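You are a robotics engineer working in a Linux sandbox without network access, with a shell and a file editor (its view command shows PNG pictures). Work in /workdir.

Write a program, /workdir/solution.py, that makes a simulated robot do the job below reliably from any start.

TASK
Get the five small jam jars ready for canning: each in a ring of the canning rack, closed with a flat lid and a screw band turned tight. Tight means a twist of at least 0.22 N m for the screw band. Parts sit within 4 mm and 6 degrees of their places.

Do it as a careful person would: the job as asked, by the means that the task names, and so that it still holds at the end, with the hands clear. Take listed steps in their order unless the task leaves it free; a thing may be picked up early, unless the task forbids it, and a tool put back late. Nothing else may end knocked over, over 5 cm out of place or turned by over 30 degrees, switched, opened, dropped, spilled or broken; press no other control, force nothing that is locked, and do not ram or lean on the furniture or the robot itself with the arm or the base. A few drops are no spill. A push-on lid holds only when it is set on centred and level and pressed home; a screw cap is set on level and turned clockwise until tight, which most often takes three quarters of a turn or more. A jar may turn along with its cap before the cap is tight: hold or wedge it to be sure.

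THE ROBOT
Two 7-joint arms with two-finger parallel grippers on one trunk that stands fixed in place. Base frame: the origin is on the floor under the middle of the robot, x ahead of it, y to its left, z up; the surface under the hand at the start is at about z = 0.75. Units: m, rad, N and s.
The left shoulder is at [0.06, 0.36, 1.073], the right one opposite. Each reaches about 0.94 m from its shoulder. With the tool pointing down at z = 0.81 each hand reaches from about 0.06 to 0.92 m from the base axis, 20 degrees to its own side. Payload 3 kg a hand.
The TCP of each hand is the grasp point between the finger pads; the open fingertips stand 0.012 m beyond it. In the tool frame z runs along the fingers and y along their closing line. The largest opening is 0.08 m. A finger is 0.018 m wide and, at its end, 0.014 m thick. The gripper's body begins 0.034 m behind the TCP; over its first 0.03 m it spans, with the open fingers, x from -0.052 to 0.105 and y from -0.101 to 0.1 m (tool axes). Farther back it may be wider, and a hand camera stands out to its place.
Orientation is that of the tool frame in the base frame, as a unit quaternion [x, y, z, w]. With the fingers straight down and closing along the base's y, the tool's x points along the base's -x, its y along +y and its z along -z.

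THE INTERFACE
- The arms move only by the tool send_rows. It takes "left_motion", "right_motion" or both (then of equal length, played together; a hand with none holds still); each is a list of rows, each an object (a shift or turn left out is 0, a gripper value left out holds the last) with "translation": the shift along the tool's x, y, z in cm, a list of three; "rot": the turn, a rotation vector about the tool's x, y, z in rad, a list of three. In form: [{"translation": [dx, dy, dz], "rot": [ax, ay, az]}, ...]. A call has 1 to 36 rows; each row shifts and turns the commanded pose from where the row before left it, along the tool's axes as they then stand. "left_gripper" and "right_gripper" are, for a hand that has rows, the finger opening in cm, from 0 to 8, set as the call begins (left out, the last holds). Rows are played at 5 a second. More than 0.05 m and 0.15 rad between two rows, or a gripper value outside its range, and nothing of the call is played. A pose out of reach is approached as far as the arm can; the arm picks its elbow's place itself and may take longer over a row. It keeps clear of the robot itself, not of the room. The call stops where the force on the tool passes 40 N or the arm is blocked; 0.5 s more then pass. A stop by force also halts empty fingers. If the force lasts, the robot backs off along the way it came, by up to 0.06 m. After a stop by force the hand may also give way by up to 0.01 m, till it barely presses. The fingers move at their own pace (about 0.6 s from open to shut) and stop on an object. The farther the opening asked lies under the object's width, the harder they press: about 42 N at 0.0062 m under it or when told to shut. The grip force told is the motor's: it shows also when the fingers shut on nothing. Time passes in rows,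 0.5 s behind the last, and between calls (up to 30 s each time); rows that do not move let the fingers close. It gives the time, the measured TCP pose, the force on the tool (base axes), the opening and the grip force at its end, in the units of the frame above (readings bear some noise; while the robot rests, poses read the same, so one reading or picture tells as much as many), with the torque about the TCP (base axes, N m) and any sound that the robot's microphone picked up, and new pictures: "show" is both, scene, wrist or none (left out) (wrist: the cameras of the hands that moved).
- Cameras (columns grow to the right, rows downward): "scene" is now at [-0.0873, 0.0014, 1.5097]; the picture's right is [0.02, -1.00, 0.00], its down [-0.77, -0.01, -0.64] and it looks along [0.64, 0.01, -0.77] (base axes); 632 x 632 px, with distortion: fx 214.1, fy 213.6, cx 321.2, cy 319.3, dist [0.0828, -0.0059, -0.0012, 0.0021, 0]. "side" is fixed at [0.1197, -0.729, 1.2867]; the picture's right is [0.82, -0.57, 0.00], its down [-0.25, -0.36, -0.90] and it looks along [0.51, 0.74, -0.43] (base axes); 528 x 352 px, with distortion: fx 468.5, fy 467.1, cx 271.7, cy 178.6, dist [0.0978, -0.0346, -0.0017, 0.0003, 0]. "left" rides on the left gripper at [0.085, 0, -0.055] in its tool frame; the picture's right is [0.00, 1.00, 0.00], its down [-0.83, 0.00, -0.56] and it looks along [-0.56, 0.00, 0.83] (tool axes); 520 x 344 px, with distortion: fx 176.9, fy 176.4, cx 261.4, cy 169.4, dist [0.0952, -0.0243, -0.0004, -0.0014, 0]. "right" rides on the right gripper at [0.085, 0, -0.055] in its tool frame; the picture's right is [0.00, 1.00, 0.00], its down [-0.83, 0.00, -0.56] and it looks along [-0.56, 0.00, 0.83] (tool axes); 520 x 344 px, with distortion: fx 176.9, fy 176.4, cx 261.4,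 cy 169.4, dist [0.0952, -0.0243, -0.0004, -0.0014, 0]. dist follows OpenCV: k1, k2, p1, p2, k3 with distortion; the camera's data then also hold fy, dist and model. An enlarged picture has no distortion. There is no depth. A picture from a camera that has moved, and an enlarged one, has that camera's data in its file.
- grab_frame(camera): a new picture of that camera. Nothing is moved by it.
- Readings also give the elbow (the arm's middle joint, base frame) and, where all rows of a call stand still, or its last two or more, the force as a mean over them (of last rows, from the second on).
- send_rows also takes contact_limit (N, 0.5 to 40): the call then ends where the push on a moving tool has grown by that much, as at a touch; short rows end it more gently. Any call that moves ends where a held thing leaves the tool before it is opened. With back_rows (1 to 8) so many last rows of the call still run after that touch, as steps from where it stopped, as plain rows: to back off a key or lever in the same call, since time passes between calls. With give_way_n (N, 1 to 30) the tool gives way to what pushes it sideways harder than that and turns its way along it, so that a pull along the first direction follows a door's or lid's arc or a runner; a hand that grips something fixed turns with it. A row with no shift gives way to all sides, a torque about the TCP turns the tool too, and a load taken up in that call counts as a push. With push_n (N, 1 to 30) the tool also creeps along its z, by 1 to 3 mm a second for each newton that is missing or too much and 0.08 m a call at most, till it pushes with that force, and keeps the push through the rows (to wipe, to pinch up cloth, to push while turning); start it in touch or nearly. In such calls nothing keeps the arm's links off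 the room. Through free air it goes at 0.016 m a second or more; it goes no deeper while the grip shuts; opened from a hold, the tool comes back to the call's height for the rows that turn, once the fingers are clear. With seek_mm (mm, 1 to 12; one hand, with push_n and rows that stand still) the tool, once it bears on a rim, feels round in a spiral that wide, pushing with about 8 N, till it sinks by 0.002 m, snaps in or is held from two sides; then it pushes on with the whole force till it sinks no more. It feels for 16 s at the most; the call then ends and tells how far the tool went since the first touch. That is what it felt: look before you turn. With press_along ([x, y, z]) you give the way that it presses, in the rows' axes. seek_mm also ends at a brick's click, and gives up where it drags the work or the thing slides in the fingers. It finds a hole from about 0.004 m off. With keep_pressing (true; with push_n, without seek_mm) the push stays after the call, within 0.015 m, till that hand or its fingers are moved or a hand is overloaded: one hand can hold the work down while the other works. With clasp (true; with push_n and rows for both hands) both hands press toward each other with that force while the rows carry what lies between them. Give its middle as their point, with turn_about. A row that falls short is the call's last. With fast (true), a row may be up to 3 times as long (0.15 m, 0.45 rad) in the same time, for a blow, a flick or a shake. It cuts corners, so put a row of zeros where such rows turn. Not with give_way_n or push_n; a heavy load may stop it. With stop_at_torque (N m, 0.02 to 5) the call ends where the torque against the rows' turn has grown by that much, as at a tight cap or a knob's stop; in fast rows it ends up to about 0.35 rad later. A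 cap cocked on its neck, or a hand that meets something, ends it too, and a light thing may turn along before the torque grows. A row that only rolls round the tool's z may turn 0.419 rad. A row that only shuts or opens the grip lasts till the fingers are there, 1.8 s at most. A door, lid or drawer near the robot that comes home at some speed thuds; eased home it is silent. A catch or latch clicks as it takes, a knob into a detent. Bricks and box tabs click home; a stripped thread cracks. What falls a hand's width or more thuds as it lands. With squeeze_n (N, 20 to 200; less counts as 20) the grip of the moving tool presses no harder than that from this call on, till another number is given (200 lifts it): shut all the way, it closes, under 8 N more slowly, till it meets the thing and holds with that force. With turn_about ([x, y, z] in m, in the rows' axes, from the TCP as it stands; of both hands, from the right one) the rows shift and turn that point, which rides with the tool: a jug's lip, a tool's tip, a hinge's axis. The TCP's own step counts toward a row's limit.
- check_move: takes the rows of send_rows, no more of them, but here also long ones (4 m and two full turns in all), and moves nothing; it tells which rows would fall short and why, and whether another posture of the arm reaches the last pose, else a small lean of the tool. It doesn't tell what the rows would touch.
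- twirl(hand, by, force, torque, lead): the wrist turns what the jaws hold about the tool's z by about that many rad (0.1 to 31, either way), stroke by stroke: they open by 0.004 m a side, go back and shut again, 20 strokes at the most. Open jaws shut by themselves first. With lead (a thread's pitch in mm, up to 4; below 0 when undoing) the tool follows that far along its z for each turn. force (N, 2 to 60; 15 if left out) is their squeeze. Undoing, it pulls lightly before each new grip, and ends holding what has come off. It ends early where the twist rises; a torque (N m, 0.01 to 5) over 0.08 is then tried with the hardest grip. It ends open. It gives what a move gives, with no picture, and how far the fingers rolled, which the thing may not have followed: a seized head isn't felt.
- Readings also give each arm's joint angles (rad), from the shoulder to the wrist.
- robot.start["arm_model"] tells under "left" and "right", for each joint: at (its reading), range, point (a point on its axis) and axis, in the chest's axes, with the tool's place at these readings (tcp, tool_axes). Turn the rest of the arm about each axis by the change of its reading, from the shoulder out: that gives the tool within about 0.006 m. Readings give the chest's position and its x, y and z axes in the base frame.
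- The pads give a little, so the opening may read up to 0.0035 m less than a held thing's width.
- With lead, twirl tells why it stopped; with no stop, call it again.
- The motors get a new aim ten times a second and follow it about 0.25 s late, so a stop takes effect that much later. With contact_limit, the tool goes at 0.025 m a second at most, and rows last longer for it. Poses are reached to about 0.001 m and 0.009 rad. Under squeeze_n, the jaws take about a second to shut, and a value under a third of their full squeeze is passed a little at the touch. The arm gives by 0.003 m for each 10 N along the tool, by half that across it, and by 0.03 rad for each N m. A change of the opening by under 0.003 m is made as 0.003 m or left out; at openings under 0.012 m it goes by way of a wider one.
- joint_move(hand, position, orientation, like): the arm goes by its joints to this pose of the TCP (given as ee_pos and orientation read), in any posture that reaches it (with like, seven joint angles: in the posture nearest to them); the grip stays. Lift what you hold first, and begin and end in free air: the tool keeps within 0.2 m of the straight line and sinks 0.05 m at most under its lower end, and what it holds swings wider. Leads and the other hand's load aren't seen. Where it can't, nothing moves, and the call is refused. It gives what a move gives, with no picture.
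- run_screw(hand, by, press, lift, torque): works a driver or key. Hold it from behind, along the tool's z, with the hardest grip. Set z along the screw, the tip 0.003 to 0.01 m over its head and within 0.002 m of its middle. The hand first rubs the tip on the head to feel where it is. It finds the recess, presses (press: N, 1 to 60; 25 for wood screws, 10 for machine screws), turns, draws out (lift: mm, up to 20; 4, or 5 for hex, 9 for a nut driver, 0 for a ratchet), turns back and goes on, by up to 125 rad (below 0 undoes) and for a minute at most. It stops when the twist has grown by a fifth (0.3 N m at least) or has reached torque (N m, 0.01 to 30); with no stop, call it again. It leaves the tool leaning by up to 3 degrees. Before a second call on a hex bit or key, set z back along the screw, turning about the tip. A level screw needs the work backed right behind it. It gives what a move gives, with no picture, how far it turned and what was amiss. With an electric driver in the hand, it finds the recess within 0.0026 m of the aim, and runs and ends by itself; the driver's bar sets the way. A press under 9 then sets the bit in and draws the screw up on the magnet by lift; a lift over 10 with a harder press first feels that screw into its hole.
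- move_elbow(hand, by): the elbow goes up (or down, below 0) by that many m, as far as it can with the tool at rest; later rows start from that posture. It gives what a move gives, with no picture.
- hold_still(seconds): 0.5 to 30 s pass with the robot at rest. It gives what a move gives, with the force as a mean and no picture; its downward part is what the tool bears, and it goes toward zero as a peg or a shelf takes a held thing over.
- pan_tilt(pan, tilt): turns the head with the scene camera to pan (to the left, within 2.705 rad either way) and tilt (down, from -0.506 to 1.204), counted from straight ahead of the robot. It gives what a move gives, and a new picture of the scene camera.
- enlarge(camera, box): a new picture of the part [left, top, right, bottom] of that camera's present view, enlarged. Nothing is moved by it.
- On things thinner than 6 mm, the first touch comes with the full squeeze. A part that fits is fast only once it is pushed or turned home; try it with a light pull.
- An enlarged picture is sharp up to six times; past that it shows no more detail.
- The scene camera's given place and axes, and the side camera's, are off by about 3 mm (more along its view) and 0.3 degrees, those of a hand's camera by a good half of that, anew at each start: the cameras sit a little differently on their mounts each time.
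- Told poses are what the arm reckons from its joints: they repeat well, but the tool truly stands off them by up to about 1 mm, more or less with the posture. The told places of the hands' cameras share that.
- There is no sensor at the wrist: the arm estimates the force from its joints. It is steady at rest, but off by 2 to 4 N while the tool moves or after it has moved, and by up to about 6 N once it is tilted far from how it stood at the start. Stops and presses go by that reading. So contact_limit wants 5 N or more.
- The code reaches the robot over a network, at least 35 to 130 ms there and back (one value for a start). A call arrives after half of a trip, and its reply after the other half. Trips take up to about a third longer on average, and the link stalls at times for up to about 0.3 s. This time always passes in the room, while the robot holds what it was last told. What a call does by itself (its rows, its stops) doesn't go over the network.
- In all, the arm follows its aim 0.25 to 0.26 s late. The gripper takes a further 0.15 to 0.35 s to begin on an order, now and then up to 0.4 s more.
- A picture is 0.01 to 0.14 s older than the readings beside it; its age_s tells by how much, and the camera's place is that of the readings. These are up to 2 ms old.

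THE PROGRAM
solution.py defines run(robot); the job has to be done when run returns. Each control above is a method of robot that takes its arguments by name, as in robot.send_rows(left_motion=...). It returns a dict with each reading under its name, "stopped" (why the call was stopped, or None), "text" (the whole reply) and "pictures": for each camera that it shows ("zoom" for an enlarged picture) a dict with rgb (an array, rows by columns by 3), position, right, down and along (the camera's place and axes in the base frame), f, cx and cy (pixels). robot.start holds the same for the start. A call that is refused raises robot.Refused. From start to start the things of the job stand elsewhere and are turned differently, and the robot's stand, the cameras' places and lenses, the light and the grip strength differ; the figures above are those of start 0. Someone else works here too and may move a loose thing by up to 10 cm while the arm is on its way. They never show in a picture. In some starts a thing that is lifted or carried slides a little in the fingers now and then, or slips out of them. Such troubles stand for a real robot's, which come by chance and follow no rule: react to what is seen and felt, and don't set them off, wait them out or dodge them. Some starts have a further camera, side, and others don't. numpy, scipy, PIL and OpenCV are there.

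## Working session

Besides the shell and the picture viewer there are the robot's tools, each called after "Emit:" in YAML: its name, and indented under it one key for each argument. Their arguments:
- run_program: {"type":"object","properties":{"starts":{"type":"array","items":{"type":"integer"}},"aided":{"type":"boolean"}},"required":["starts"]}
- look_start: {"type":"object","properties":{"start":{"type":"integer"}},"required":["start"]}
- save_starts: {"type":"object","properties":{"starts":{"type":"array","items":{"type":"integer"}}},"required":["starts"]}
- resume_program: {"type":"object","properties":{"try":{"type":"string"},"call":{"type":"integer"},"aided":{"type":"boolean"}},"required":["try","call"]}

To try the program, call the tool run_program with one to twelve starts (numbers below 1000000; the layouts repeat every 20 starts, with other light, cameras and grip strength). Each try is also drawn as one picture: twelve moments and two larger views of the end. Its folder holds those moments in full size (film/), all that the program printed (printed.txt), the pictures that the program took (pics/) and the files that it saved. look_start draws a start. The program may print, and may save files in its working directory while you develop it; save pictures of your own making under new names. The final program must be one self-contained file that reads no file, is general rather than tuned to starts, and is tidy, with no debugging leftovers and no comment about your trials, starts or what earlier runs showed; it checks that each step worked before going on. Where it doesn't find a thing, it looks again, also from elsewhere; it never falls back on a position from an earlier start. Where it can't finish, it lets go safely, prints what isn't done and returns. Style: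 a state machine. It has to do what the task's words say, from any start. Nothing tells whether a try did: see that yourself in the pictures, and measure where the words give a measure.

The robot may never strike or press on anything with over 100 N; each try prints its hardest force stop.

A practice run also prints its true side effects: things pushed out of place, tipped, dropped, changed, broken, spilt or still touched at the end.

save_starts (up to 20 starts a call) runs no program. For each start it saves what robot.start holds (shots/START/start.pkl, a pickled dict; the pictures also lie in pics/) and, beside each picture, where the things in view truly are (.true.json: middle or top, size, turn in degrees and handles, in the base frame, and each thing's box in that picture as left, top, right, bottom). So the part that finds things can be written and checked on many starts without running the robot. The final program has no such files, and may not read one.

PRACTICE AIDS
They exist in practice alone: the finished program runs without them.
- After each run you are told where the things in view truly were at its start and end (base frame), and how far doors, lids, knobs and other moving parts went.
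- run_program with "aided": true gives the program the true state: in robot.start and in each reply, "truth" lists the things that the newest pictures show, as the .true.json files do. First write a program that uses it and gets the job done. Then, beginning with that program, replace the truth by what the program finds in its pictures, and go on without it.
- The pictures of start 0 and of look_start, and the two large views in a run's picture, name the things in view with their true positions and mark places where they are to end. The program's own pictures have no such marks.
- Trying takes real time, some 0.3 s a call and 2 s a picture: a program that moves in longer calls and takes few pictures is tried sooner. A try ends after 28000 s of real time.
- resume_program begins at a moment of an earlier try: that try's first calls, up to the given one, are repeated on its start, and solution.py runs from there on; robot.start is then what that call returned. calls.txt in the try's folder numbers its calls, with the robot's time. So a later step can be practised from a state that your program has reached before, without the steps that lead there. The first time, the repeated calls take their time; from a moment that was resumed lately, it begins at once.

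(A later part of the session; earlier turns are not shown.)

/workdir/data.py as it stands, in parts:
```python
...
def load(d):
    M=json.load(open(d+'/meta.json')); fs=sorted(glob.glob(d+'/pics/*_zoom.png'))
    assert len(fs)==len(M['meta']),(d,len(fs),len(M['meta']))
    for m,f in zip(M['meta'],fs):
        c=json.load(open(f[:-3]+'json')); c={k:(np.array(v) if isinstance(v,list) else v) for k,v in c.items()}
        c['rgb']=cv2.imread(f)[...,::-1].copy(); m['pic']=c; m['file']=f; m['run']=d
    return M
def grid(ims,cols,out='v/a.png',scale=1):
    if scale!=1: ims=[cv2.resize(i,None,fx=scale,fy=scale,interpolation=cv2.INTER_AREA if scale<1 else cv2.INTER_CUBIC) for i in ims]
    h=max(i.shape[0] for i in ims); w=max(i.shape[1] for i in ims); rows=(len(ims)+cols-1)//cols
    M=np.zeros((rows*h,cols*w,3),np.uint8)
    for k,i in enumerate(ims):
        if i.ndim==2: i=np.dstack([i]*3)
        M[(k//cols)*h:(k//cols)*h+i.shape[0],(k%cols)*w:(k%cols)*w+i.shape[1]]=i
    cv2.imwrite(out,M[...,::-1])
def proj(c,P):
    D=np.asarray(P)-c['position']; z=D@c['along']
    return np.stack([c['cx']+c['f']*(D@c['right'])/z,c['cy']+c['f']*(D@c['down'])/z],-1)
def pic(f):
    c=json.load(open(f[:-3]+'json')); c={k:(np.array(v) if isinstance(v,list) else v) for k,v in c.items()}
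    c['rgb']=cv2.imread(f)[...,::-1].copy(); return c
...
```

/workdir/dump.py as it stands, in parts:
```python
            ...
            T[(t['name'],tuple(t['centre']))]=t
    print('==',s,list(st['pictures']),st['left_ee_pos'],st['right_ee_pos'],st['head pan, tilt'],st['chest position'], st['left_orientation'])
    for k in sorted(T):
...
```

View /workdir/v/a.png

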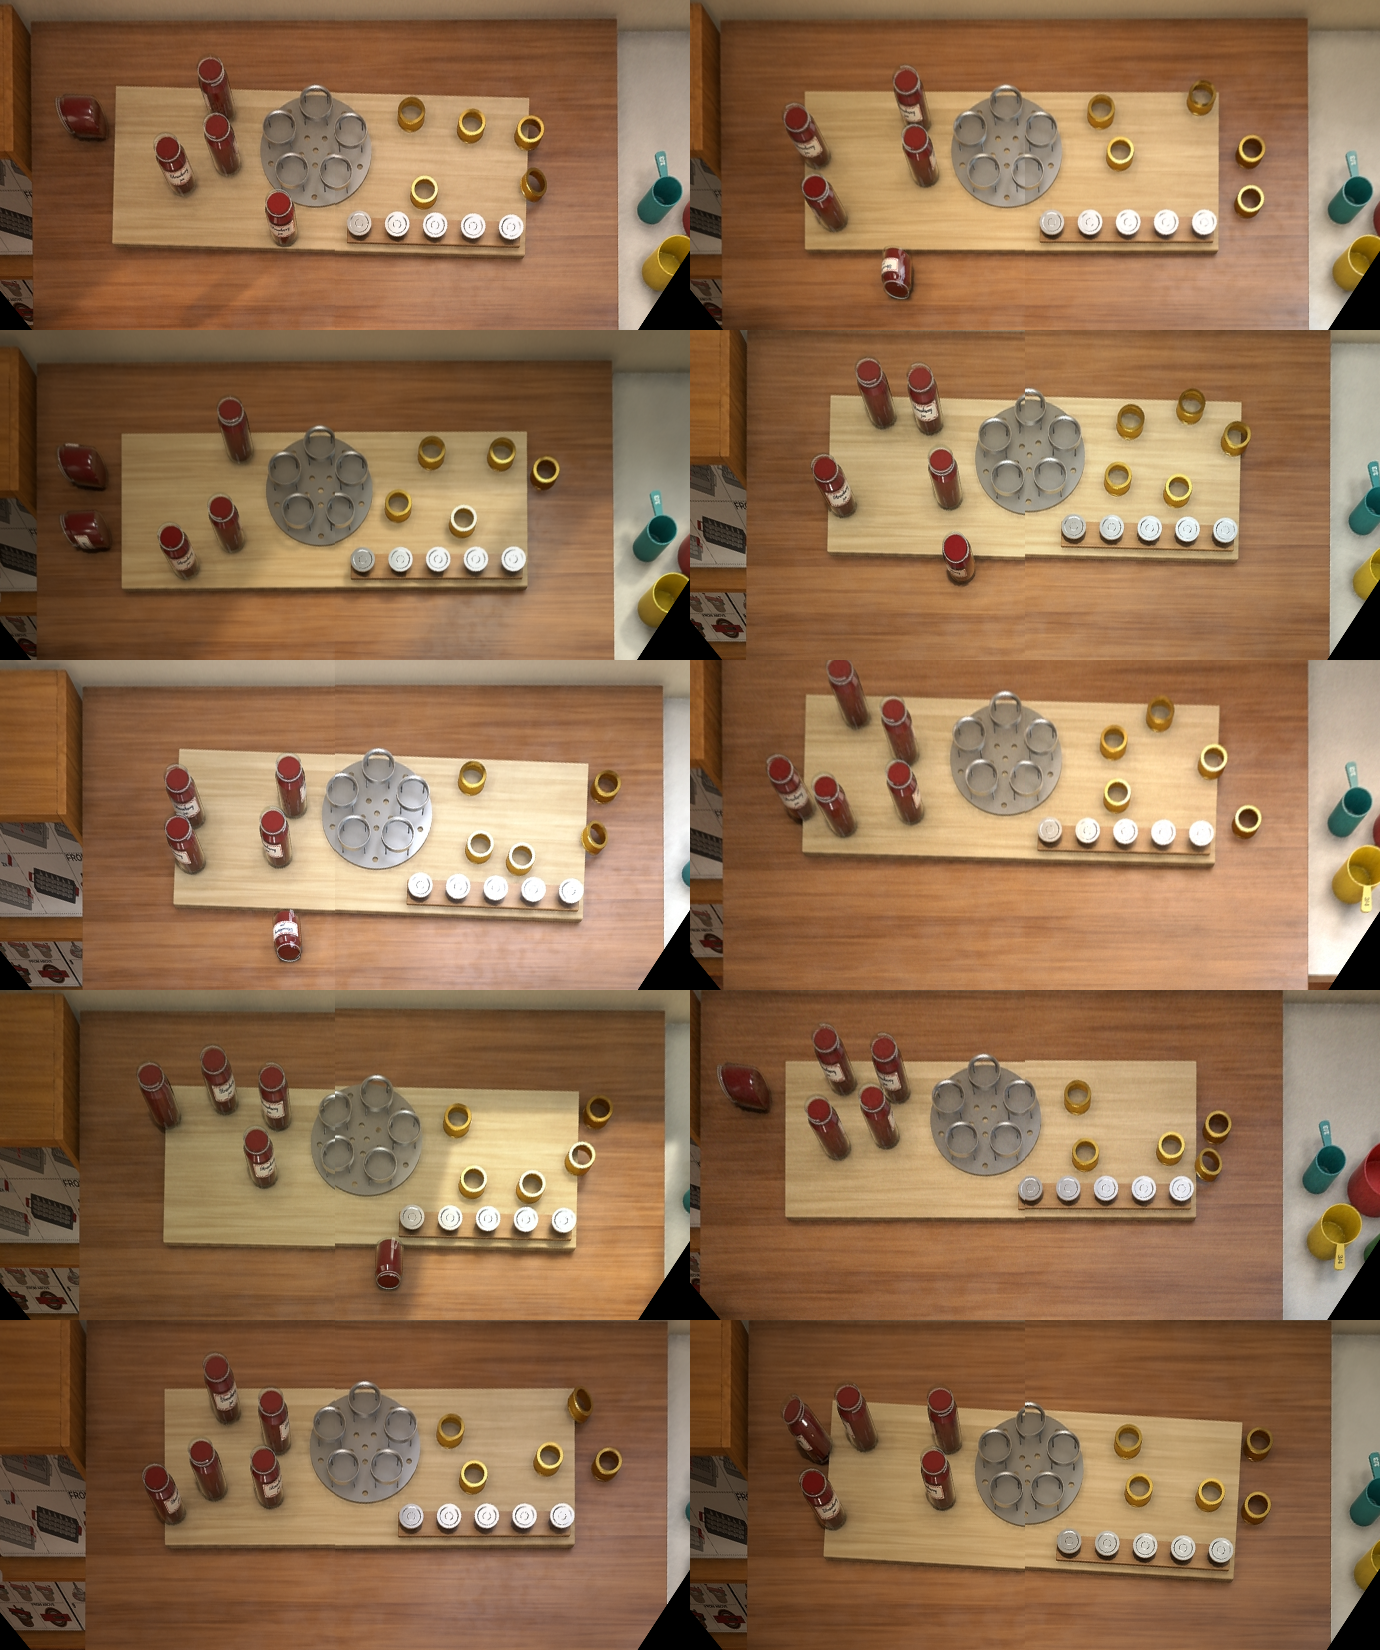

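```bash
mkdir -p /workdir/src && cd /workdir && cat > fit0.py <<'E'
import numpy as np, cv2
from scipy.spatial.transform import Rotation as Rot
UP=np.array([0,0,1.])
def turn(v): return Rot.from_rotvec(v).as_matrix()
def unit(v): return v/np.linalg.norm(v,axis=-1,keepdims=True)
class View:
    def __init__(s,pic,shift=0):
        s.rgb=pic['rgb'].astype(np.float32); s.eye=np.array(pic['position'])+shift
        s.R=Rot.from_matrix(np.array([pic['right'],pic['down'],pic['along']])).as_matrix(); s.f=pic['f']; s.c=np.array([pic['cx'],pic['cy']])
        s.soft=cv2.GaussianBlur(s.rgb,(0,0),0.8)
    def project(s,P):
        d=(P-s.eye)@s.R.T
        return s.c+s.f*d[...,:2]/d[...,2:]
    def sample(s,img,uv):
        m=uv.reshape(-1,uv.shape[-2],2).astype(np.float32)
        return cv2.remap(img,m,None,cv2.INTER_LINEAR,borderMode=cv2.BORDER_REPLICATE).reshape(uv.shape[:-1]+img.shape[2:])
def unwrap(v,c,z,r0,r1,n=720,res=0.00005):
    a=np.linspace(0,2*np.pi,n,endpoint=False)[None]; r=np.arange(r0,r1,res)[:,None]
    P=np.dstack([c[0]+r*np.cos(a),c[1]+r*np.sin(a),z+0*r*a])
    return v.sample(v.rgb,v.project(P))
E
python3 - <<'E'
from data import *
ims=[]
for s,k in ((20,0),(21,3),(24,2),(26,4),(28,1),(31,2)):
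    M=load('runs/008_start%d'%s)
    m=[m for m in M['meta'] if m['tag']=='jar' and m['target']['tilt']==0][k]
    c=m['pic']; t=np.array(m['target']['centre'])+[0,0,0.03]; u,v=proj(c,t).astype(int)
    im=c['rgb'][max(v-85,0):v+85,u-95:u+95]; im=np.clip(im*(200./np.percentile(im,99.5)),0,255).astype(np.uint8); ims.append(im); print(m['target']['yaw'],c['f'])
grid(ims,3,scale=2.6)
E
```

```text
178.0 560.6
-93.0 560.6
79.0 476.0Traceback (most recent call last):
  File "<stdin>", line 5, in <module>
IndexError: list index out of range
```

View /workdir/v/a.png

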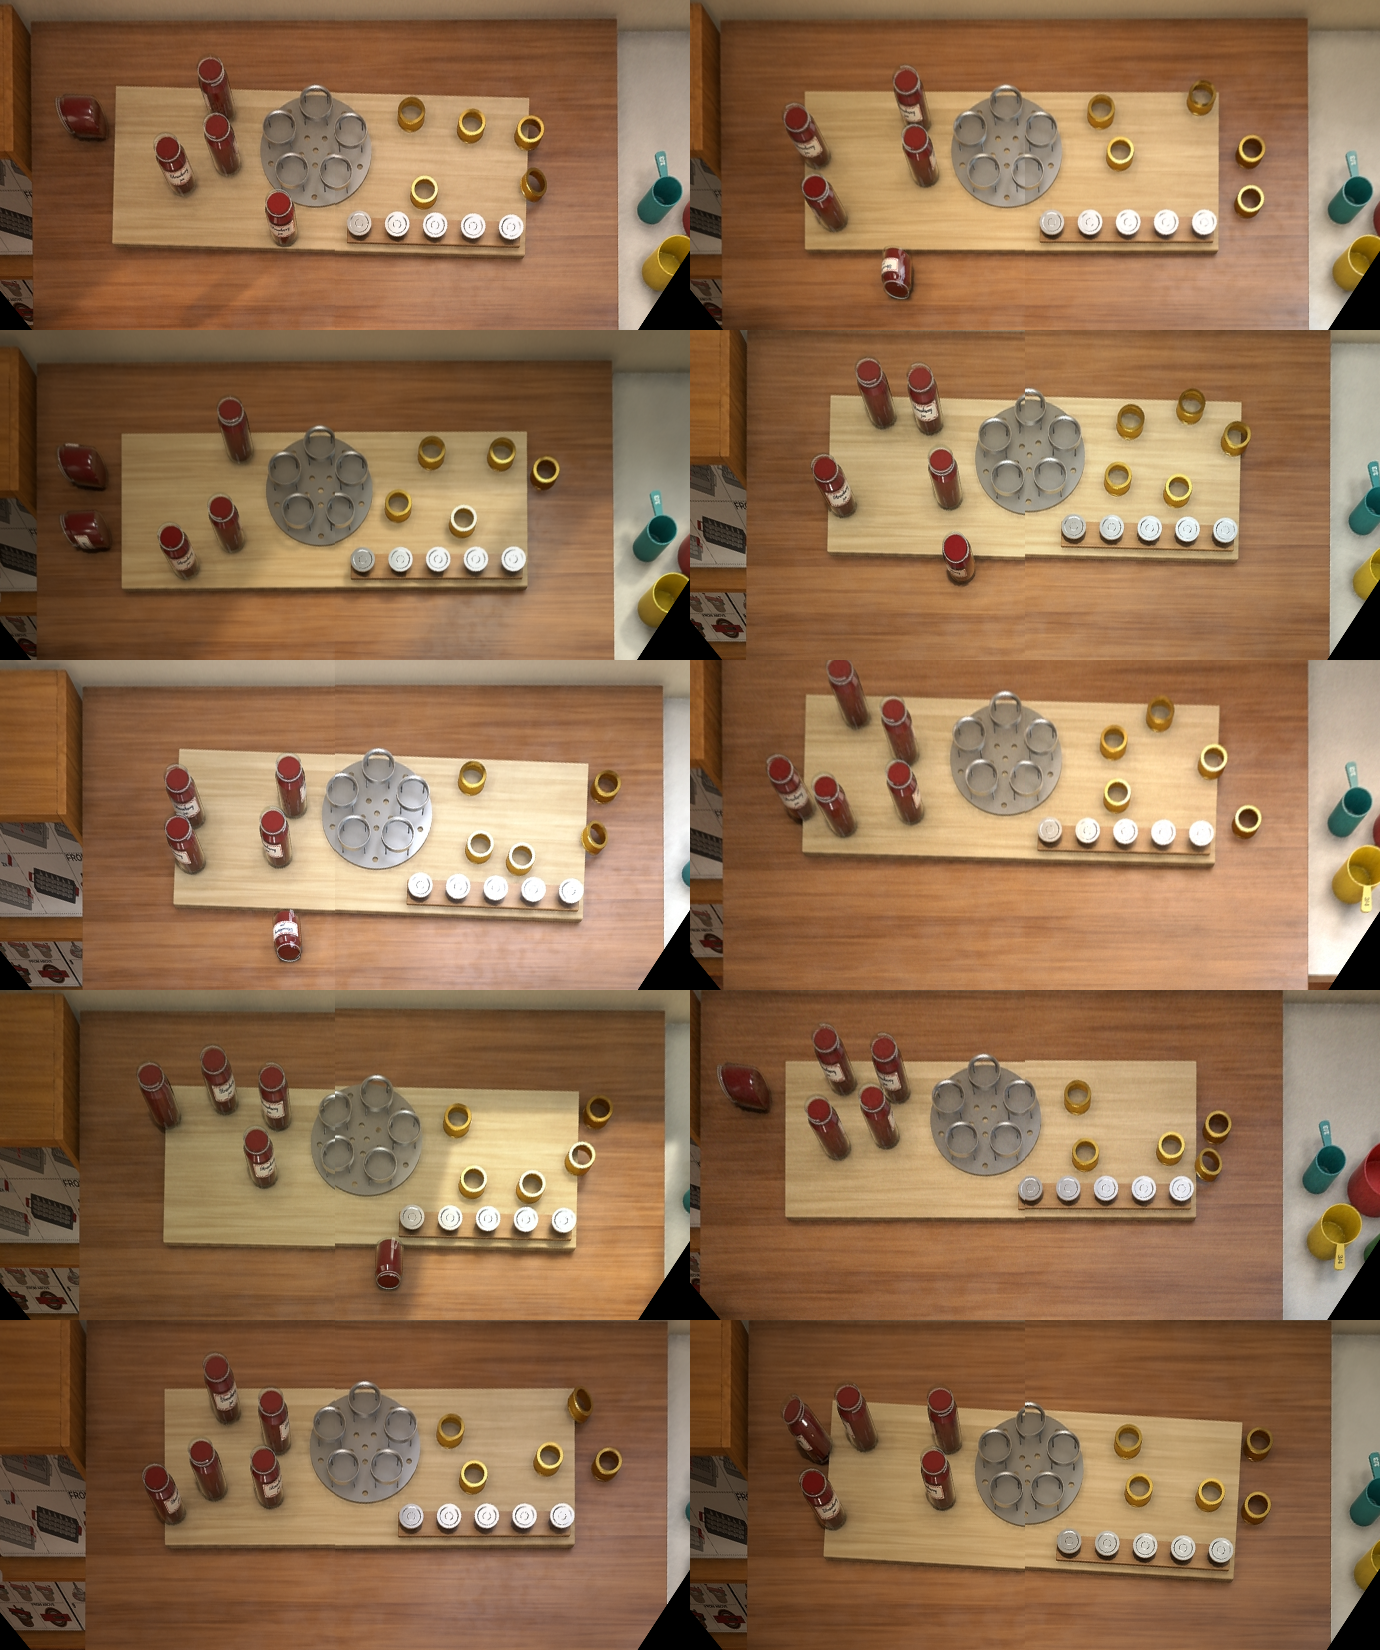

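```bash
cd /workdir && rm -f v/a.png && python3 - <<'E'
from data import *
ims=[]
for s,k in ((20,0),(21,3),(24,2),(26,1),(28,1),(31,2)):
    M=load('runs/008_start%d'%s)
    m=[m for m in M['meta'] if m['tag']=='jar' and m['target']['tilt']==0][k]
    c=m['pic']; t=np.array(m['target']['centre'])+[0,0,0.03]; u,v=proj(c,t).astype(int)
    im=c['rgb'][max(v-85,0):v+85,u-95:u+95]; im=np.clip(im*(200./np.percentile(im,99.5)),0,255).astype(np.uint8); ims.append(im); print(m['target']['yaw'],c['f'])
grid(ims,3,scale=2.4)
E
```

```text
178.0 560.6
-93.0 560.6
79.0 476.0
-90.0 560.6
-71.0 560.6
26.0 560.6
```

View /workdir/v/a.png

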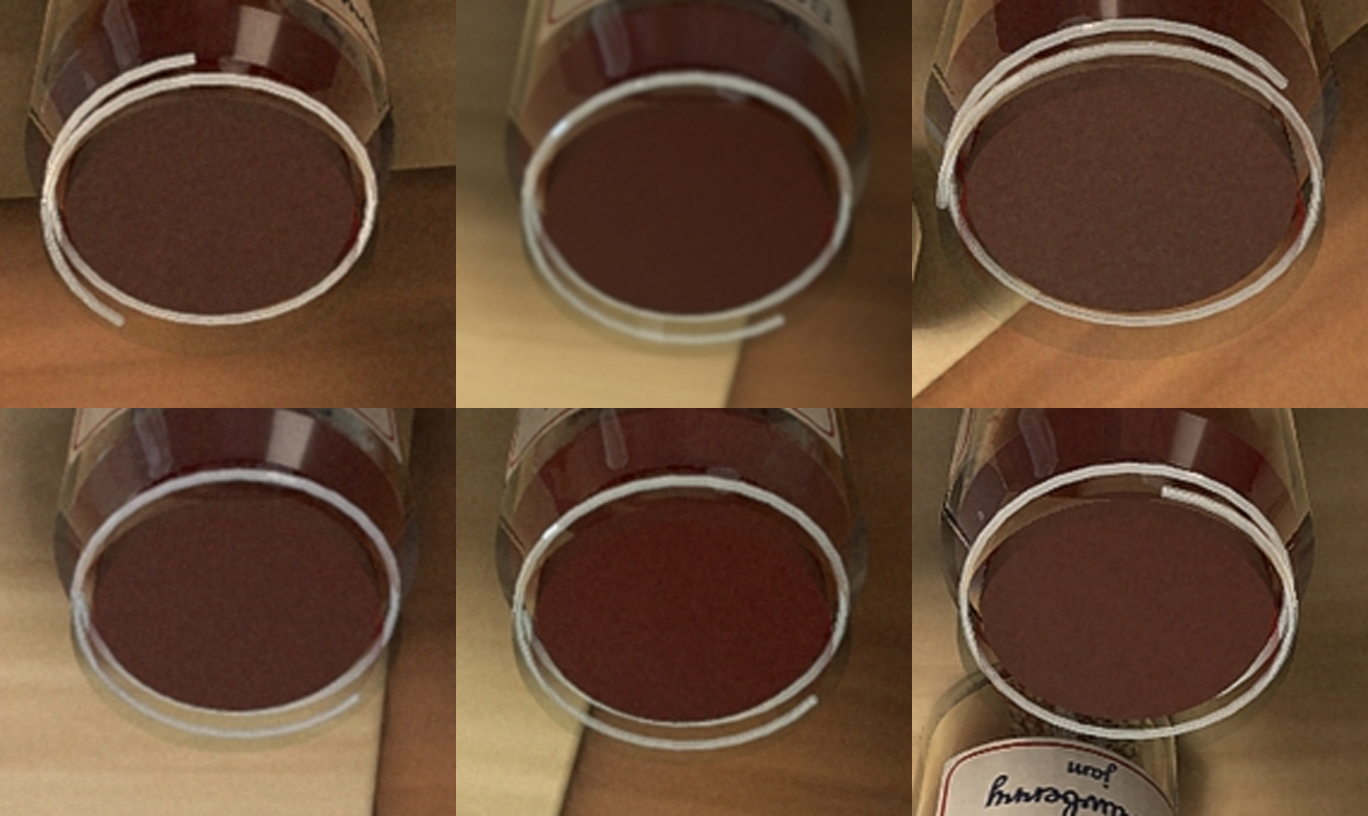

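```bash
cd /workdir && cat > vis.py <<'E'
import numpy as np, cv2
from scipy.spatial.transform import Rotation
UP=np.array([0,0,1.])
def turn(v): return Rotation.from_rotvec(v).as_matrix()
def unit(v): return v/(np.linalg.norm(v,axis=-1,keepdims=True)+1e-12)
def blur(im,s): return cv2.GaussianBlur(im,(0,0),s)
def frame(axis):
    c=np.cross(UP,axis); return turn(unit(c)*np.arctan2(np.linalg.norm(c),axis[2]))
class View:
    def __init__(s,pic,shift=0):
        s.rgb=pic['rgb'].astype(np.float32); s.eye=np.array(pic['position'])+shift
        s.axes=Rotation.from_matrix([pic['right'],pic['down'],pic['along']]).as_matrix(); s.f=pic['f']; s.mid=np.array([pic['cx'],pic['cy']])
        s.maps={}
    def project(s,P):
        d=(P-s.eye)@s.axes.T
        return s.mid+s.f*d[...,:2]/np.maximum(d[...,2:],1e-3)
    def sample(s,img,uv):
        m=uv.reshape(-1,uv.shape[-2],2).astype(np.float32)
        return cv2.remap(img,m,None,cv2.INTER_LINEAR).reshape(uv.shape[:-1]+img.shape[2:])
    def scale(s,p): return s.f/((p-s.eye)@s.axes[2])/1000
    def tensors(s,sigma,ridge):
        key=(round(sigma,1),ridge)
        if key not in s.maps:
            light=blur(s.rgb.mean(2),8)+8
            if ridge:
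                g=blur(s.rgb[...,2],sigma)
                t=[-cv2.Sobel(g,-1,*o)/4*sigma**2/light for o in((2,0),(1,1),(0,2))]
            else:
                g=blur(s.rgb,sigma); gx,gy=(cv2.Sobel(g,-1,*o)/8*np.hypot(sigma,1)/light[...,None] for o in((1,0),(0,1)))
                t=[(a*b).mean(2) for a,b in((gx,gx),(gx,gy),(gy,gy))]
            s.maps[key]=np.dstack(t).astype(np.float32)
        return s.maps[key]
    def strength(s,uv,n,ridge,px,wide=False):
        out=np.zeros(uv.shape[:-1])
        for kind in np.unique(ridge):
            k=ridge==kind
            sigma=max(0.8,px*((0.8 if wide else 0.5) if kind else (0.6 if wide else 0.2)))
            t=s.sample(s.tensors(sigma,bool(kind)),uv[...,k,:]); nx,ny=n[k].T
            across=t[...,0]*nx*nx+2*t[...,1]*nx*ny+t[...,2]*ny*ny; along=t[...,0]+t[...,2]-across
            out[...,k]=np.maximum(across-abs(along),0) if kind else np.maximum(np.sqrt(abs(across))-np.sqrt(abs(along)),0)
        return out
def circle(r,z,n=48,at=(0,0),turns=1,rise=0):
    a=np.arange(int(n*turns))*2*np.pi/n; out=np.c_[np.cos(a),np.sin(a),0*a]
    return np.hstack([out*r+np.c_[0*a+at[0],0*a+at[1],z+rise*a/2/np.pi],np.cross(UP,out)])
def facing(c,eye,least=0.0):
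    return c[np.sum(np.cross(c[:,3:],UP)*unit(eye-c[:,:3]),1)>least]
def flanks(r,z0,z1,eye,n=12):
    a=np.arctan2(eye[1],eye[0]); b=np.arccos(min(1,r/np.hypot(*eye[:2])))
    return np.array([[r*np.cos(t),r*np.sin(t),z,0,0,1] for t in(a-b,a+b) for z in np.linspace(z0,z1,n)])
G=dict(hr=0.0234,hz=0.0638,hp=0.005,ht=1.4)
def thread(eye):
    c=circle(G['hr'],G['hz'],72,turns=G['ht'],rise=G['hp']); to=unit(eye-c[:,:3]); out=np.sum(np.cross(c[:,3:],UP)*to,1)
    return c[(out>0)|(c[:,2]+0.002*to[:,2]/np.maximum(-out,1e-3)>0.0675)]
def jar_mouth(eye): return [(thread(eye),1)]
def jar_side(eye): return [(facing(thread(eye),eye,0.1),1),(flanks(0.028,0.005,0.052,eye,20),0),(facing(circle(0.027,0.002),eye,0.1),0)]
def lid_top(eye): return [(circle(r,z,n),0) for r,z,n in G['lid']]
def band_top(eye): return [(circle(r,z,n),0) for r,z,n in G['band']]+[(facing(circle(*G['bead']),eye,0.2),0)]
G['lid']=[(0.0233,0.004,64),(0.0171,0.004,32),(0.0075,0.004,16)]
G['band']=[(0.026,0.015,64),(0.0198,0.015,64)]
G['bead']=(0.0273,0.001,48)
def curves(view,shape,p,R):
    parts=shape(R.T@(view.eye-p)); c=np.vstack([a for a,_ in parts]); ridge=np.concatenate([[k]*len(a) for a,k in parts])
    P=c[:,:3]@R.T+p; uv=view.project(P); t=unit(view.project(P+1e-4*c[:,3:]@R.T)-uv)
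    return P,uv,np.c_[t[:,1],-t[:,0]],ridge
FAINT=0.02
def search(view,shape,p,R,span,step=0.001):
    P,_,n,ridge=curves(view,shape,p,R); g=np.arange(-span,span+1e-9,step)
    D=np.stack(np.meshgrid(g,g,[0.]),-1).reshape(-1,3)
    e=view.strength(view.project(P[None,::2]+D[:,None]),n[::2],ridge[::2],view.scale(P.mean(0)),True)
    score=(e/(e+2*FAINT)).mean(1); k=score.argmax()
    return score[k],p+D[k],R
def refine(view,shape,p,R,loose):
    """loose: how far (x,y,z, turn about x,y,z, spin) may go"""
    moved=np.zeros(7); loose=np.array(loose)
    for reach in(2.5,2.5,2,1.5,1.5,1,1,0.7,0.7,0.7):
        P,uv,n,ridge=curves(view,shape,p,R); px=view.scale(P.mean(0)); o=P.mean(0)
        d=np.linspace(-1,1,21)*max(reach*px,2)
        e=view.strength(uv+d[:,None,None]*n,n,ridge,px)
        k=np.clip((e/(e+4*FAINT)*np.exp(-(d/d[-1])**2)[:,None]).argmax(0),1,19); i=np.arange(len(k))
        for _ in range(3): k=np.clip(k+np.stack([e[k-1,i],e[k,i],e[k+1,i]]).argmax(0)-1,1,19)
        a,b,c=e[k-1,i],e[k,i],e[k+1,i]; peak=(b>=a)&(b>=c)&(b>0)
        off=d[k]+(d[1]-d[0])*peak*(a-c)/np.minimum(2*(a-2*b+c),-1e-9)
        w=peak*b/(b+FAINT)/(1+(off/(0.35*d[-1]))**2)**2
        ways=[P*0+v for v in np.eye(3)]+[np.cross(v,P-o) for v in np.eye(3)]+[np.cross(R[:,2],P-p)]
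        J=np.array([np.sum((view.project(P+1e-5*v)-uv)*n,1) for v in ways]).T/1e-5
        x=np.linalg.solve(J.T@(w[:,None]*J)+np.diag(1/loose**2),J.T@(w*off)-moved/loose**2); moved+=x
        Q=turn(x[3:6]); p=o+Q@(p-o)+x[:3]; R=Q@R@turn(UP*x[6])
    return w.mean(),p,R,(off,w,P,ridge)
def draw(view,shape,p,R,s=2):
    im=cv2.resize(np.clip(view.rgb*220/np.percentile(view.rgb,99),0,255).astype(np.uint8),None,fx=s,fy=s,interpolation=cv2.INTER_CUBIC)
    for u,v in curves(view,shape,p,R)[1]: cv2.circle(im,(int((u+.5)*s*16-8),int((v+.5)*s*16-8)),16,(0,255,0),-1,cv2.LINE_AA,4)
    return im
E
cat > tv1.py <<'E'
from data import *
from vis import *
import time,pickle
S=(20,21,22,24,26,28,30,31,32,36)
rng=np.random.default_rng(0); res=[]; ims=[]
for s in S:
    M=load('runs/008_start%d'%s)
    for m in M['meta']:
        if m['tag']!='jar' or m['target']['tilt']>45: continue
        t=min([t for t in m['truth'] if 'jar' in t['name']],key=lambda t:np.linalg.norm(np.subtract(t['centre'],m['target']['centre'])))
        v=View(m['pic']); c=np.array(t['centre']); p0=c-[0,0,0.037]+rng.uniform(-1,1,3)*[.012,.012,.004]
        t0=time.time()
        H=sorted([search(v,jar_mouth,p0,turn(UP*a),0.024,0.0015) for a in np.arange(8)*np.pi/4],key=lambda h:-h[0])[:4]
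        F=[refine(v,jar_mouth,p,R,[.1,.1,.02,.3,.3,1e-6,1]) for _,p,R in H]
        q,p,R,x=max(F,key=lambda f:f[0])
        q2,p2,R2,x=refine(v,jar_mouth,p+R[:,2]*0.067-UP*0.067,turn(UP*np.arctan2(R[1,0],R[0,0])),[.1,.1,.02,1e-6,1e-6,1e-6,1])
        T=Rot.from_quat(m['read']['left_orientation']).as_matrix()
        print(s,t['tilt'],'q %.2f %.2f'%(q,q2),'tilt',np.degrees(R[:2,2]).round(1),'err tool',(T.T@(p2+UP*0.037-c)*1000).round(1),'phase',round((np.degrees(np.arctan2(R2[1,0],R2[0,0]))-t['yaw'])%360),'f',m['pic']['f'],'%.2fs'%(time.time()-t0), '%.2f'%H[0][0])
        ims.append(draw(v,jar_mouth,p,R,1))
grid(ims[:12],4,scale=0.7)
E
python3 tv1.py
```

```text
20 0 q 0.74 0.73 tilt [0.2 0.2] err tool [-0.4 -2.9  0.5] phase 2 f 560.6 0.39s 0.70
20 0 q 0.73 0.70 tilt [-0.2  0.3] err tool [-0.  -1.8 -0.9] phase 20 f 560.6 0.22s 0.75
20 0 q 0.73 0.72 tilt [-0.1  0.2] err tool [-0.5 -3.3  0.3] phase 280 f 560.6 0.20s 0.88
20 0 q 0.57 0.56 tilt [-0.1  0.2] err tool [-0.4 -1.6 -0.2] phase 6 f 560.6 0.20s 0.53
21 0 q 0.69 0.68 tilt [-0.3  0. ] err tool [-1.4  0.1  1.1] phase 25 f 560.6 0.21s 0.64
21 0 q 0.67 0.67 tilt [ 0.2 -0.1] err tool [-1.6  0.2  2.4] phase 355 f 560.6 0.21s 0.74
21 0 q 0.38 0.38 tilt [-0.1 -0. ] err tool [-1.7  1.   1.5] phase 359 f 476.0 0.20s 0.41
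21 0 q 0.71 0.69 tilt [-0.4 -0.1] err tool [-1.5 -0.   1.4] phase 3 f 560.6 0.24s 0.73
21 0 q 0.68 0.67 tilt [-0.3 -0.2] err tool [-1.1  0.5  1.8] phase 337 f 560.6 0.25s 0.56
22 0 q 0.73 0.72 tilt [-0.   0.1] err tool [-2.7 -0.6 -0.3] phase 9 f 560.6 0.18s 0.85
22 0 q 0.72 0.69 tilt [-0.4  0.3] err tool [-2.6 -0.6  1.2] phase 270 f 560.6 0.19s 0.86
22 0 q 0.76 0.72 tilt [-0.4  0.2] err tool [-2.6 -1.   0.2] phase 6 f 560.6 0.19s 0.86
22 0 q 0.77 0.76 tilt [-0.2 -0.1] err tool [-1.8 -1.4 -0. ] phase 6 f 476.0 0.20s 0.70
24 0 q 0.80 0.79 tilt [-0.2  0.2] err tool [ 1.2 -0.2  0.5] phase 9 f 560.6 0.18s 0.86
24 15 q 0.53 0.17 tilt [-9.6 -2.1] err tool [ 8.8 -2.8  2.4] phase 80 f 560.6 0.20s 0.51
24 15 q 0.37 0.16 tilt [-8.9  2.1] err tool [7.3 3.7 1.7] phase 125 f 476.0 0.18s 0.60
24 0 q 0.76 0.76 tilt [ 0.1 -0. ] err tool [1.9 0.3 1.7] phase 11 f 560.6 0.18s 0.80
24 0 q 0.73 0.71 tilt [0.3 0. ] err tool [ 1.7 -1.4  1. ] phase 11 f 476.0 0.20s 0.78
24 0 q 0.65 0.58 tilt [ 0.8 -0.9] err tool [ 0.6 -0.6  1.3] phase 346 f 560.6 0.22s 0.82
24 0 q 0.76 0.76 tilt [-0.1  0.3] err tool [1.1 0.7 1. ] phase 2 f 560.6 0.19s 0.83
26 0 q 0.71 0.70 tilt [-0.1  0.3] err tool [-0.9  0.6  3.8] phase 301 f 560.6 0.18s 0.85
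26 0 q 0.71 0.71 tilt [0.  0.1] err tool [-0.6  0.9  3. ] phase 360 f 560.6 0.20s 0.68
26 0 q 0.66 0.63 tilt [-0.3  0.6] err tool [-0.6  0.6  2.9] phase 354 f 560.6 0.20s 0.69
26 0 q 0.71 0.67 tilt [-0.1  0.4] err tool [-0.6  1.6  2.9] phase 2 f 560.6 0.20s 0.53
28 0 q 0.72 0.72 tilt [0.1 0.1] err tool [ 0.3 -0.8  1.4] phase 270 f 560.6 0.20s 0.85
28 0 q 0.71 0.72 tilt [-0.  -0.1] err tool [-0.1 -0.6  0.4] phase 341 f 560.6 0.20s 0.65
28 0 q 0.75 0.74 tilt [ 0.2 -0.1] err tool [ 0.4 -0.7 -0.2] phase 19 f 560.6 0.22s 0.86
28 0 q 0.68 0.68 tilt [-0.  -0.1] err tool [ 0.6 -0.6 -0.3] phase 344 f 560.6 0.20s 0.76
28 0 q 0.66 0.64 tilt [-0.1  0.2] err tool [ 0.7 -1.1 -0.2] phase 344 f 476.0 0.20s 0.77
28 0 q 0.72 0.69 tilt [ 0.2 -0.3] err tool [-0.9 -0.4 -0.5] phase 24 f 560.6 0.21s 0.83
28 0 q 0.58 0.61 tilt [ 1.8 -0.6] err tool [-0.4 -1.  -0.7] phase 24 f 476.0 0.20s 0.65
30 0 q 0.72 0.67 tilt [-0.2  0.5] err tool [-0.4 -2.   0.7] phase 341 f 560.6 0.22s 0.61
30 0 q 0.62 0.58 tilt [0.4 0.6] err tool [-0.7 -1.7 -0.6] phase 26 f 476.0 0.22s 0.55
30 0 q 0.74 0.74 tilt [-0.1  0.3] err tool [-1.2 -1.7  0.2] phase 2 f 560.6 0.19s 0.83
30 0 q 0.76 0.73 tilt [-0.3  0.1] err tool [-0.6 -1.9 -0.2] phase 2 f 476.0 0.17s 0.76
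30 0 q 0.71 0.70 tilt [0.1 0.2] err tool [-1.2 -1.7  0.5] phase 4 f 560.6 0.24s 0.72
30 0 q 0.74 0.74 tilt [-0.   0.1] err tool [-0.1 -2.5 -0. ] phase 4 f 476.0 0.19s 0.86
30 0 q 0.73 0.70 tilt [-0.1  0.4] err tool [-0.4 -1.1 -0.1] phase 4 f 560.6 0.21s 0.69
30 0 q 0.64 0.60 tilt [-0.2  0.2] err tool [-1.  -1.6 -1.7] phase 94 f 476.0 0.19s 0.63
31 0 q 0.72 0.72 tilt [-0.1  0.1] err tool [ 1.3 -1.8 -0.7] phase 25 f 560.6 0.18s 0.81
31 0 q 0.72 0.72 tilt [-0.   0.2] err tool [ 1.  -1.9 -0.6] phase 29 f 560.6 0.25s 0.69
31 0 q 0.80 0.78 tilt [-0.2  0.1] err tool [ 1.1 -2.3  0.7] phase 289 f 560.6 0.21s 0.83
31 0 q 0.72 0.71 tilt [-0.2  0. ] err tool [ 1.3 -1.3  0.6] phase 268 f 560.6 0.19s 0.72
32 0 q 0.67 0.63 tilt [-0.1 -0.3] err tool [-1.1  2.2  1.6] phase 1 f 560.6 0.20s 0.74
32 0 q 0.72 0.71 tilt [-0.3 -0.2] err tool [-1.1  2.1  1.4] phase 316 f 476.0 0.25s 0.83
32 0 q 0.68 0.62 tilt [ 0.2 -0.6] err tool [-1.5  2.6  1.5] phase 16 f 560.6 0.21s 0.65
32 0 q 0.77 0.75 tilt [-0.3 -0.2] err tool [-0.4  2.8  1.3] phase 7 f 560.6 0.18s 0.85
32 0 q 0.68 0.68 tilt [-0.4 -0.1] err tool [-0.8  2.3  1.5] phase 353 f 560.6 0.17s 0.80
32 0 q 0.69 0.69 tilt [-0.3 -0.2] err tool [-1.2  2.3  1.9] phase 331 f 560.6 0.17s 0.84
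32 0 q 0.73 0.73 tilt [-0.  -0.2] err tool [-0.7  1.1 -0.1] phase 61 f 476.0 0.17s 0.74
36 0 q 0.70 0.67 tilt [ 0.5 -0. ] err tool [ 1.9 -1.6 -0.2] phase 12 f 560.6 0.23s 0.79
36 0 q 0.74 0.73 tilt [0.2 0.2] err tool [ 1.8 -0.7 -0.2] phase 347 f 560.6 0.19s 0.81
36 18 q 0.20 0.14 tilt [-0.6  3.2] err tool [ 4.4  8.3 -5.2] phase 329 f 560.6 0.24s 0.40
36 18 q 0.19 0.10 tilt [0.9 7.4] err tool [-0.5  7.5  0.2] phase 14 f 476.0 0.18s 0.38
36 0 q 0.65 0.62 tilt [-0.1  0.6] err tool [ 1.5 -2.9 -1.1] phase 358 f 560.6 0.19s 0.81
36 0 q 0.73 0.69 tilt [-0.1  0.3] err tool [ 2.2 -1.2 -0.8] phase 358 f 476.0 0.18s 0.77
36 0 q 0.74 0.74 tilt [-0.1  0.3] err tool [ 2.  -1.2 -0.6] phase 359 f 560.6 0.19s 0.85
```

```bash
cd /workdir && cat > tv2.py <<'E'
from data import *
from vis import *
import time,pickle,sys
S=(20,21,22,24,26,28,30,31,32,36)
rng=np.random.default_rng(0); res=[]; ims=[]
tag=sys.argv[1]; shape,h={'lid':(lid_top,0.002),'band':(band_top,0.0075)}[tag]
prof=[]
for s in S:
    M=load('runs/008_start%d'%s)
    for m in M['meta']:
        if m['tag']!=tag: continue
        t=min([t for t in m['truth'] if tag in t['name']],key=lambda t:np.linalg.norm(np.subtract(t['centre'],m['target']['centre'])))
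        v=View(m['pic']); c=np.array(t['centre']); p0=c-[0,0,h]+rng.uniform(-1,1,3)*[.012,.012,.004]
        t0=time.time()
        Rs=[np.eye(3)]+([turn(0.3*np.array([np.cos(a),np.sin(a),0])) for a in np.arange(8)*np.pi/4] if tag=='band' else [])
        H=sorted([search(v,shape,p0,R,0.024,0.0015) for R in Rs],key=lambda h:-h[0])[:4]
        F=[refine(v,shape,p,R,[.1,.1,.02,.3,.3,1e-6,1e-6]) for _,p,R in H]
        q,p,R,x=max(F,key=lambda f:f[0])
        T=Rot.from_quat(m['read']['right_orientation']).as_matrix()
        off,w,P,_=x; L=(P-p)@R; r=np.hypot(L[:,0],L[:,1]).round(4); px=v.scale(p)
        print(s,t['tilt'],'q %.2f'%(q),'tilt',np.degrees(R[:2,2]).round(1),'err tool',(T.T@(p+R[:,2]*h-c)*1000).round(1),'%.2fs'%(time.time()-t0), '%.2f'%H[0][0],[('%.2f %.2f'%(np.median(off[r==k])/px,w[r==k].mean())) for k in np.unique(r)])
        im=draw(v,shape,p,R,2); u,w_=(2*v.project(p+R[:,2]*h)).astype(int); ims.append(im[max(w_-190,0):w_+190,max(u-220,0):u+220])
grid(ims[::max(1,len(ims)//12)][:12],4,scale=0.8)
E
python3 tv2.py lid
```

```text
20 0 q 0.28 tilt [ 2.7 -6.8] err tool [-3.6 -6.1  8.2] 0.12s 0.46 ['0.01 0.20', '-0.36 0.10', '0.01 0.39']
20 0 q 0.56 tilt [-0.   0.3] err tool [ 3.  -1.5 -2.1] 0.10s 0.68 ['0.17 0.23', '0.44 0.10', '-0.01 0.87']
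21 0 q 0.43 tilt [-0.1  0.6] err tool [ 3.2 -1.4 -6.2] 0.10s 0.49 ['-0.37 0.17', '0.42 0.13', '-0.01 0.65']
21 0 q 0.25 tilt [3.3 6.1] err tool [ 2.4 -2.7 -2.2] 0.09s 0.46 ['-0.26 0.16', '0.30 0.06', '-0.18 0.33', '-0.02 0.37']
22 0 q 0.55 tilt [-0.1  0. ] err tool [ 2.1  0.6 -2.6] 0.09s 0.64 ['-0.50 0.14', '0.55 0.22', '-0.01 0.82']
22 0 q 0.55 tilt [-0.2  0.1] err tool [ 1.2  3.4 -3.4] 0.08s 0.65 ['0.00 0.26', '0.47 0.06', '-0.01 0.87']
24 0 q 0.27 tilt [2.8 0.9] err tool [ 3.4 -0.8 -3.5] 0.08s 0.45 ['-0.36 0.12', '0.42 0.11', '-0.14 0.39']
24 0 q 0.53 tilt [-0.   0.3] err tool [ 1.7 -0.9 -3.4] 0.08s 0.63 ['0.07 0.17', '0.40 0.04', '0.00 0.86']
26 0 q 0.44 tilt [-0.8 -1.6] err tool [ 2.4  0.2 -6.5] 0.09s 0.56 ['-0.16 0.44', '0.54 0.06', '0.01 0.63']
26 0 q 0.55 tilt [0.2 0.1] err tool [ 0.7  0.2 -6.6] 0.09s 0.51 ['0.06 0.20', '0.42 0.10', '-0.01 0.86']
28 0 q 0.33 tilt [ 0.4 -5.3] err tool [-1.4  2.5  2.4] 0.10s 0.55 ['-0.00 0.35', '0.10 0.23', '-0.08 0.38']
28 0 q 0.57 tilt [-0.1  0.2] err tool [ 1.8  2.4 -3.1] 0.10s 0.63 ['-0.05 0.32', '0.54 0.03', '-0.00 0.90']
30 0 q 0.50 tilt [ 0.2 -0.2] err tool [ 3.2  1.8 -3.5] 0.10s 0.62 ['0.09 0.25', '0.38 0.07', '-0.02 0.78']
30 0 q 0.50 tilt [-0.1 -0.3] err tool [ 2.6  1.8 -3.3] 0.10s 0.54 ['0.03 0.26', '0.37 0.08', '-0.01 0.77']
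31 0 q 0.32 tilt [ 1.1 -3.7] err tool [ 1.2 -2.7 -3.5] 0.11s 0.50 ['-0.12 0.20', '0.16 0.33', '-0.20 0.24', '0.27 0.25', '0.02 0.23', '0.47 0.01', '-0.37 0.17', '-0.11 0.32', '-0.00 0.77']
31 0 q 0.57 tilt [-0.3  0.1] err tool [ 3.6 -2.2 -6.1] 0.10s 0.57 ['-0.00 0.30', '0.54 0.06', '-0.00 0.90']
32 0 q 0.53 tilt [0.3 0.4] err tool [ 3.1  0.9 -4. ] 0.11s 0.63 ['0.02 0.23', '0.43 0.07', '-0.01 0.84']
32 0 q 0.56 tilt [0.1 0.1] err tool [ 2.9  1.4 -4.2] 0.11s 0.56 ['-0.07 0.35', '0.50 0.01', '-0.00 0.90']
36 0 q 0.54 tilt [ 0.  -0.2] err tool [ 2.9 -0.2 -5.5] 0.10s 0.51 ['0.05 0.36', '0.45 0.10', '-0.02 0.80']
36 0 q 0.24 tilt [-1.2  7.6] err tool [ 1.8 -0.7 -1.3] 0.10s 0.46 ['0.12 0.20', '0.04 0.06', '-0.00 0.34']
```

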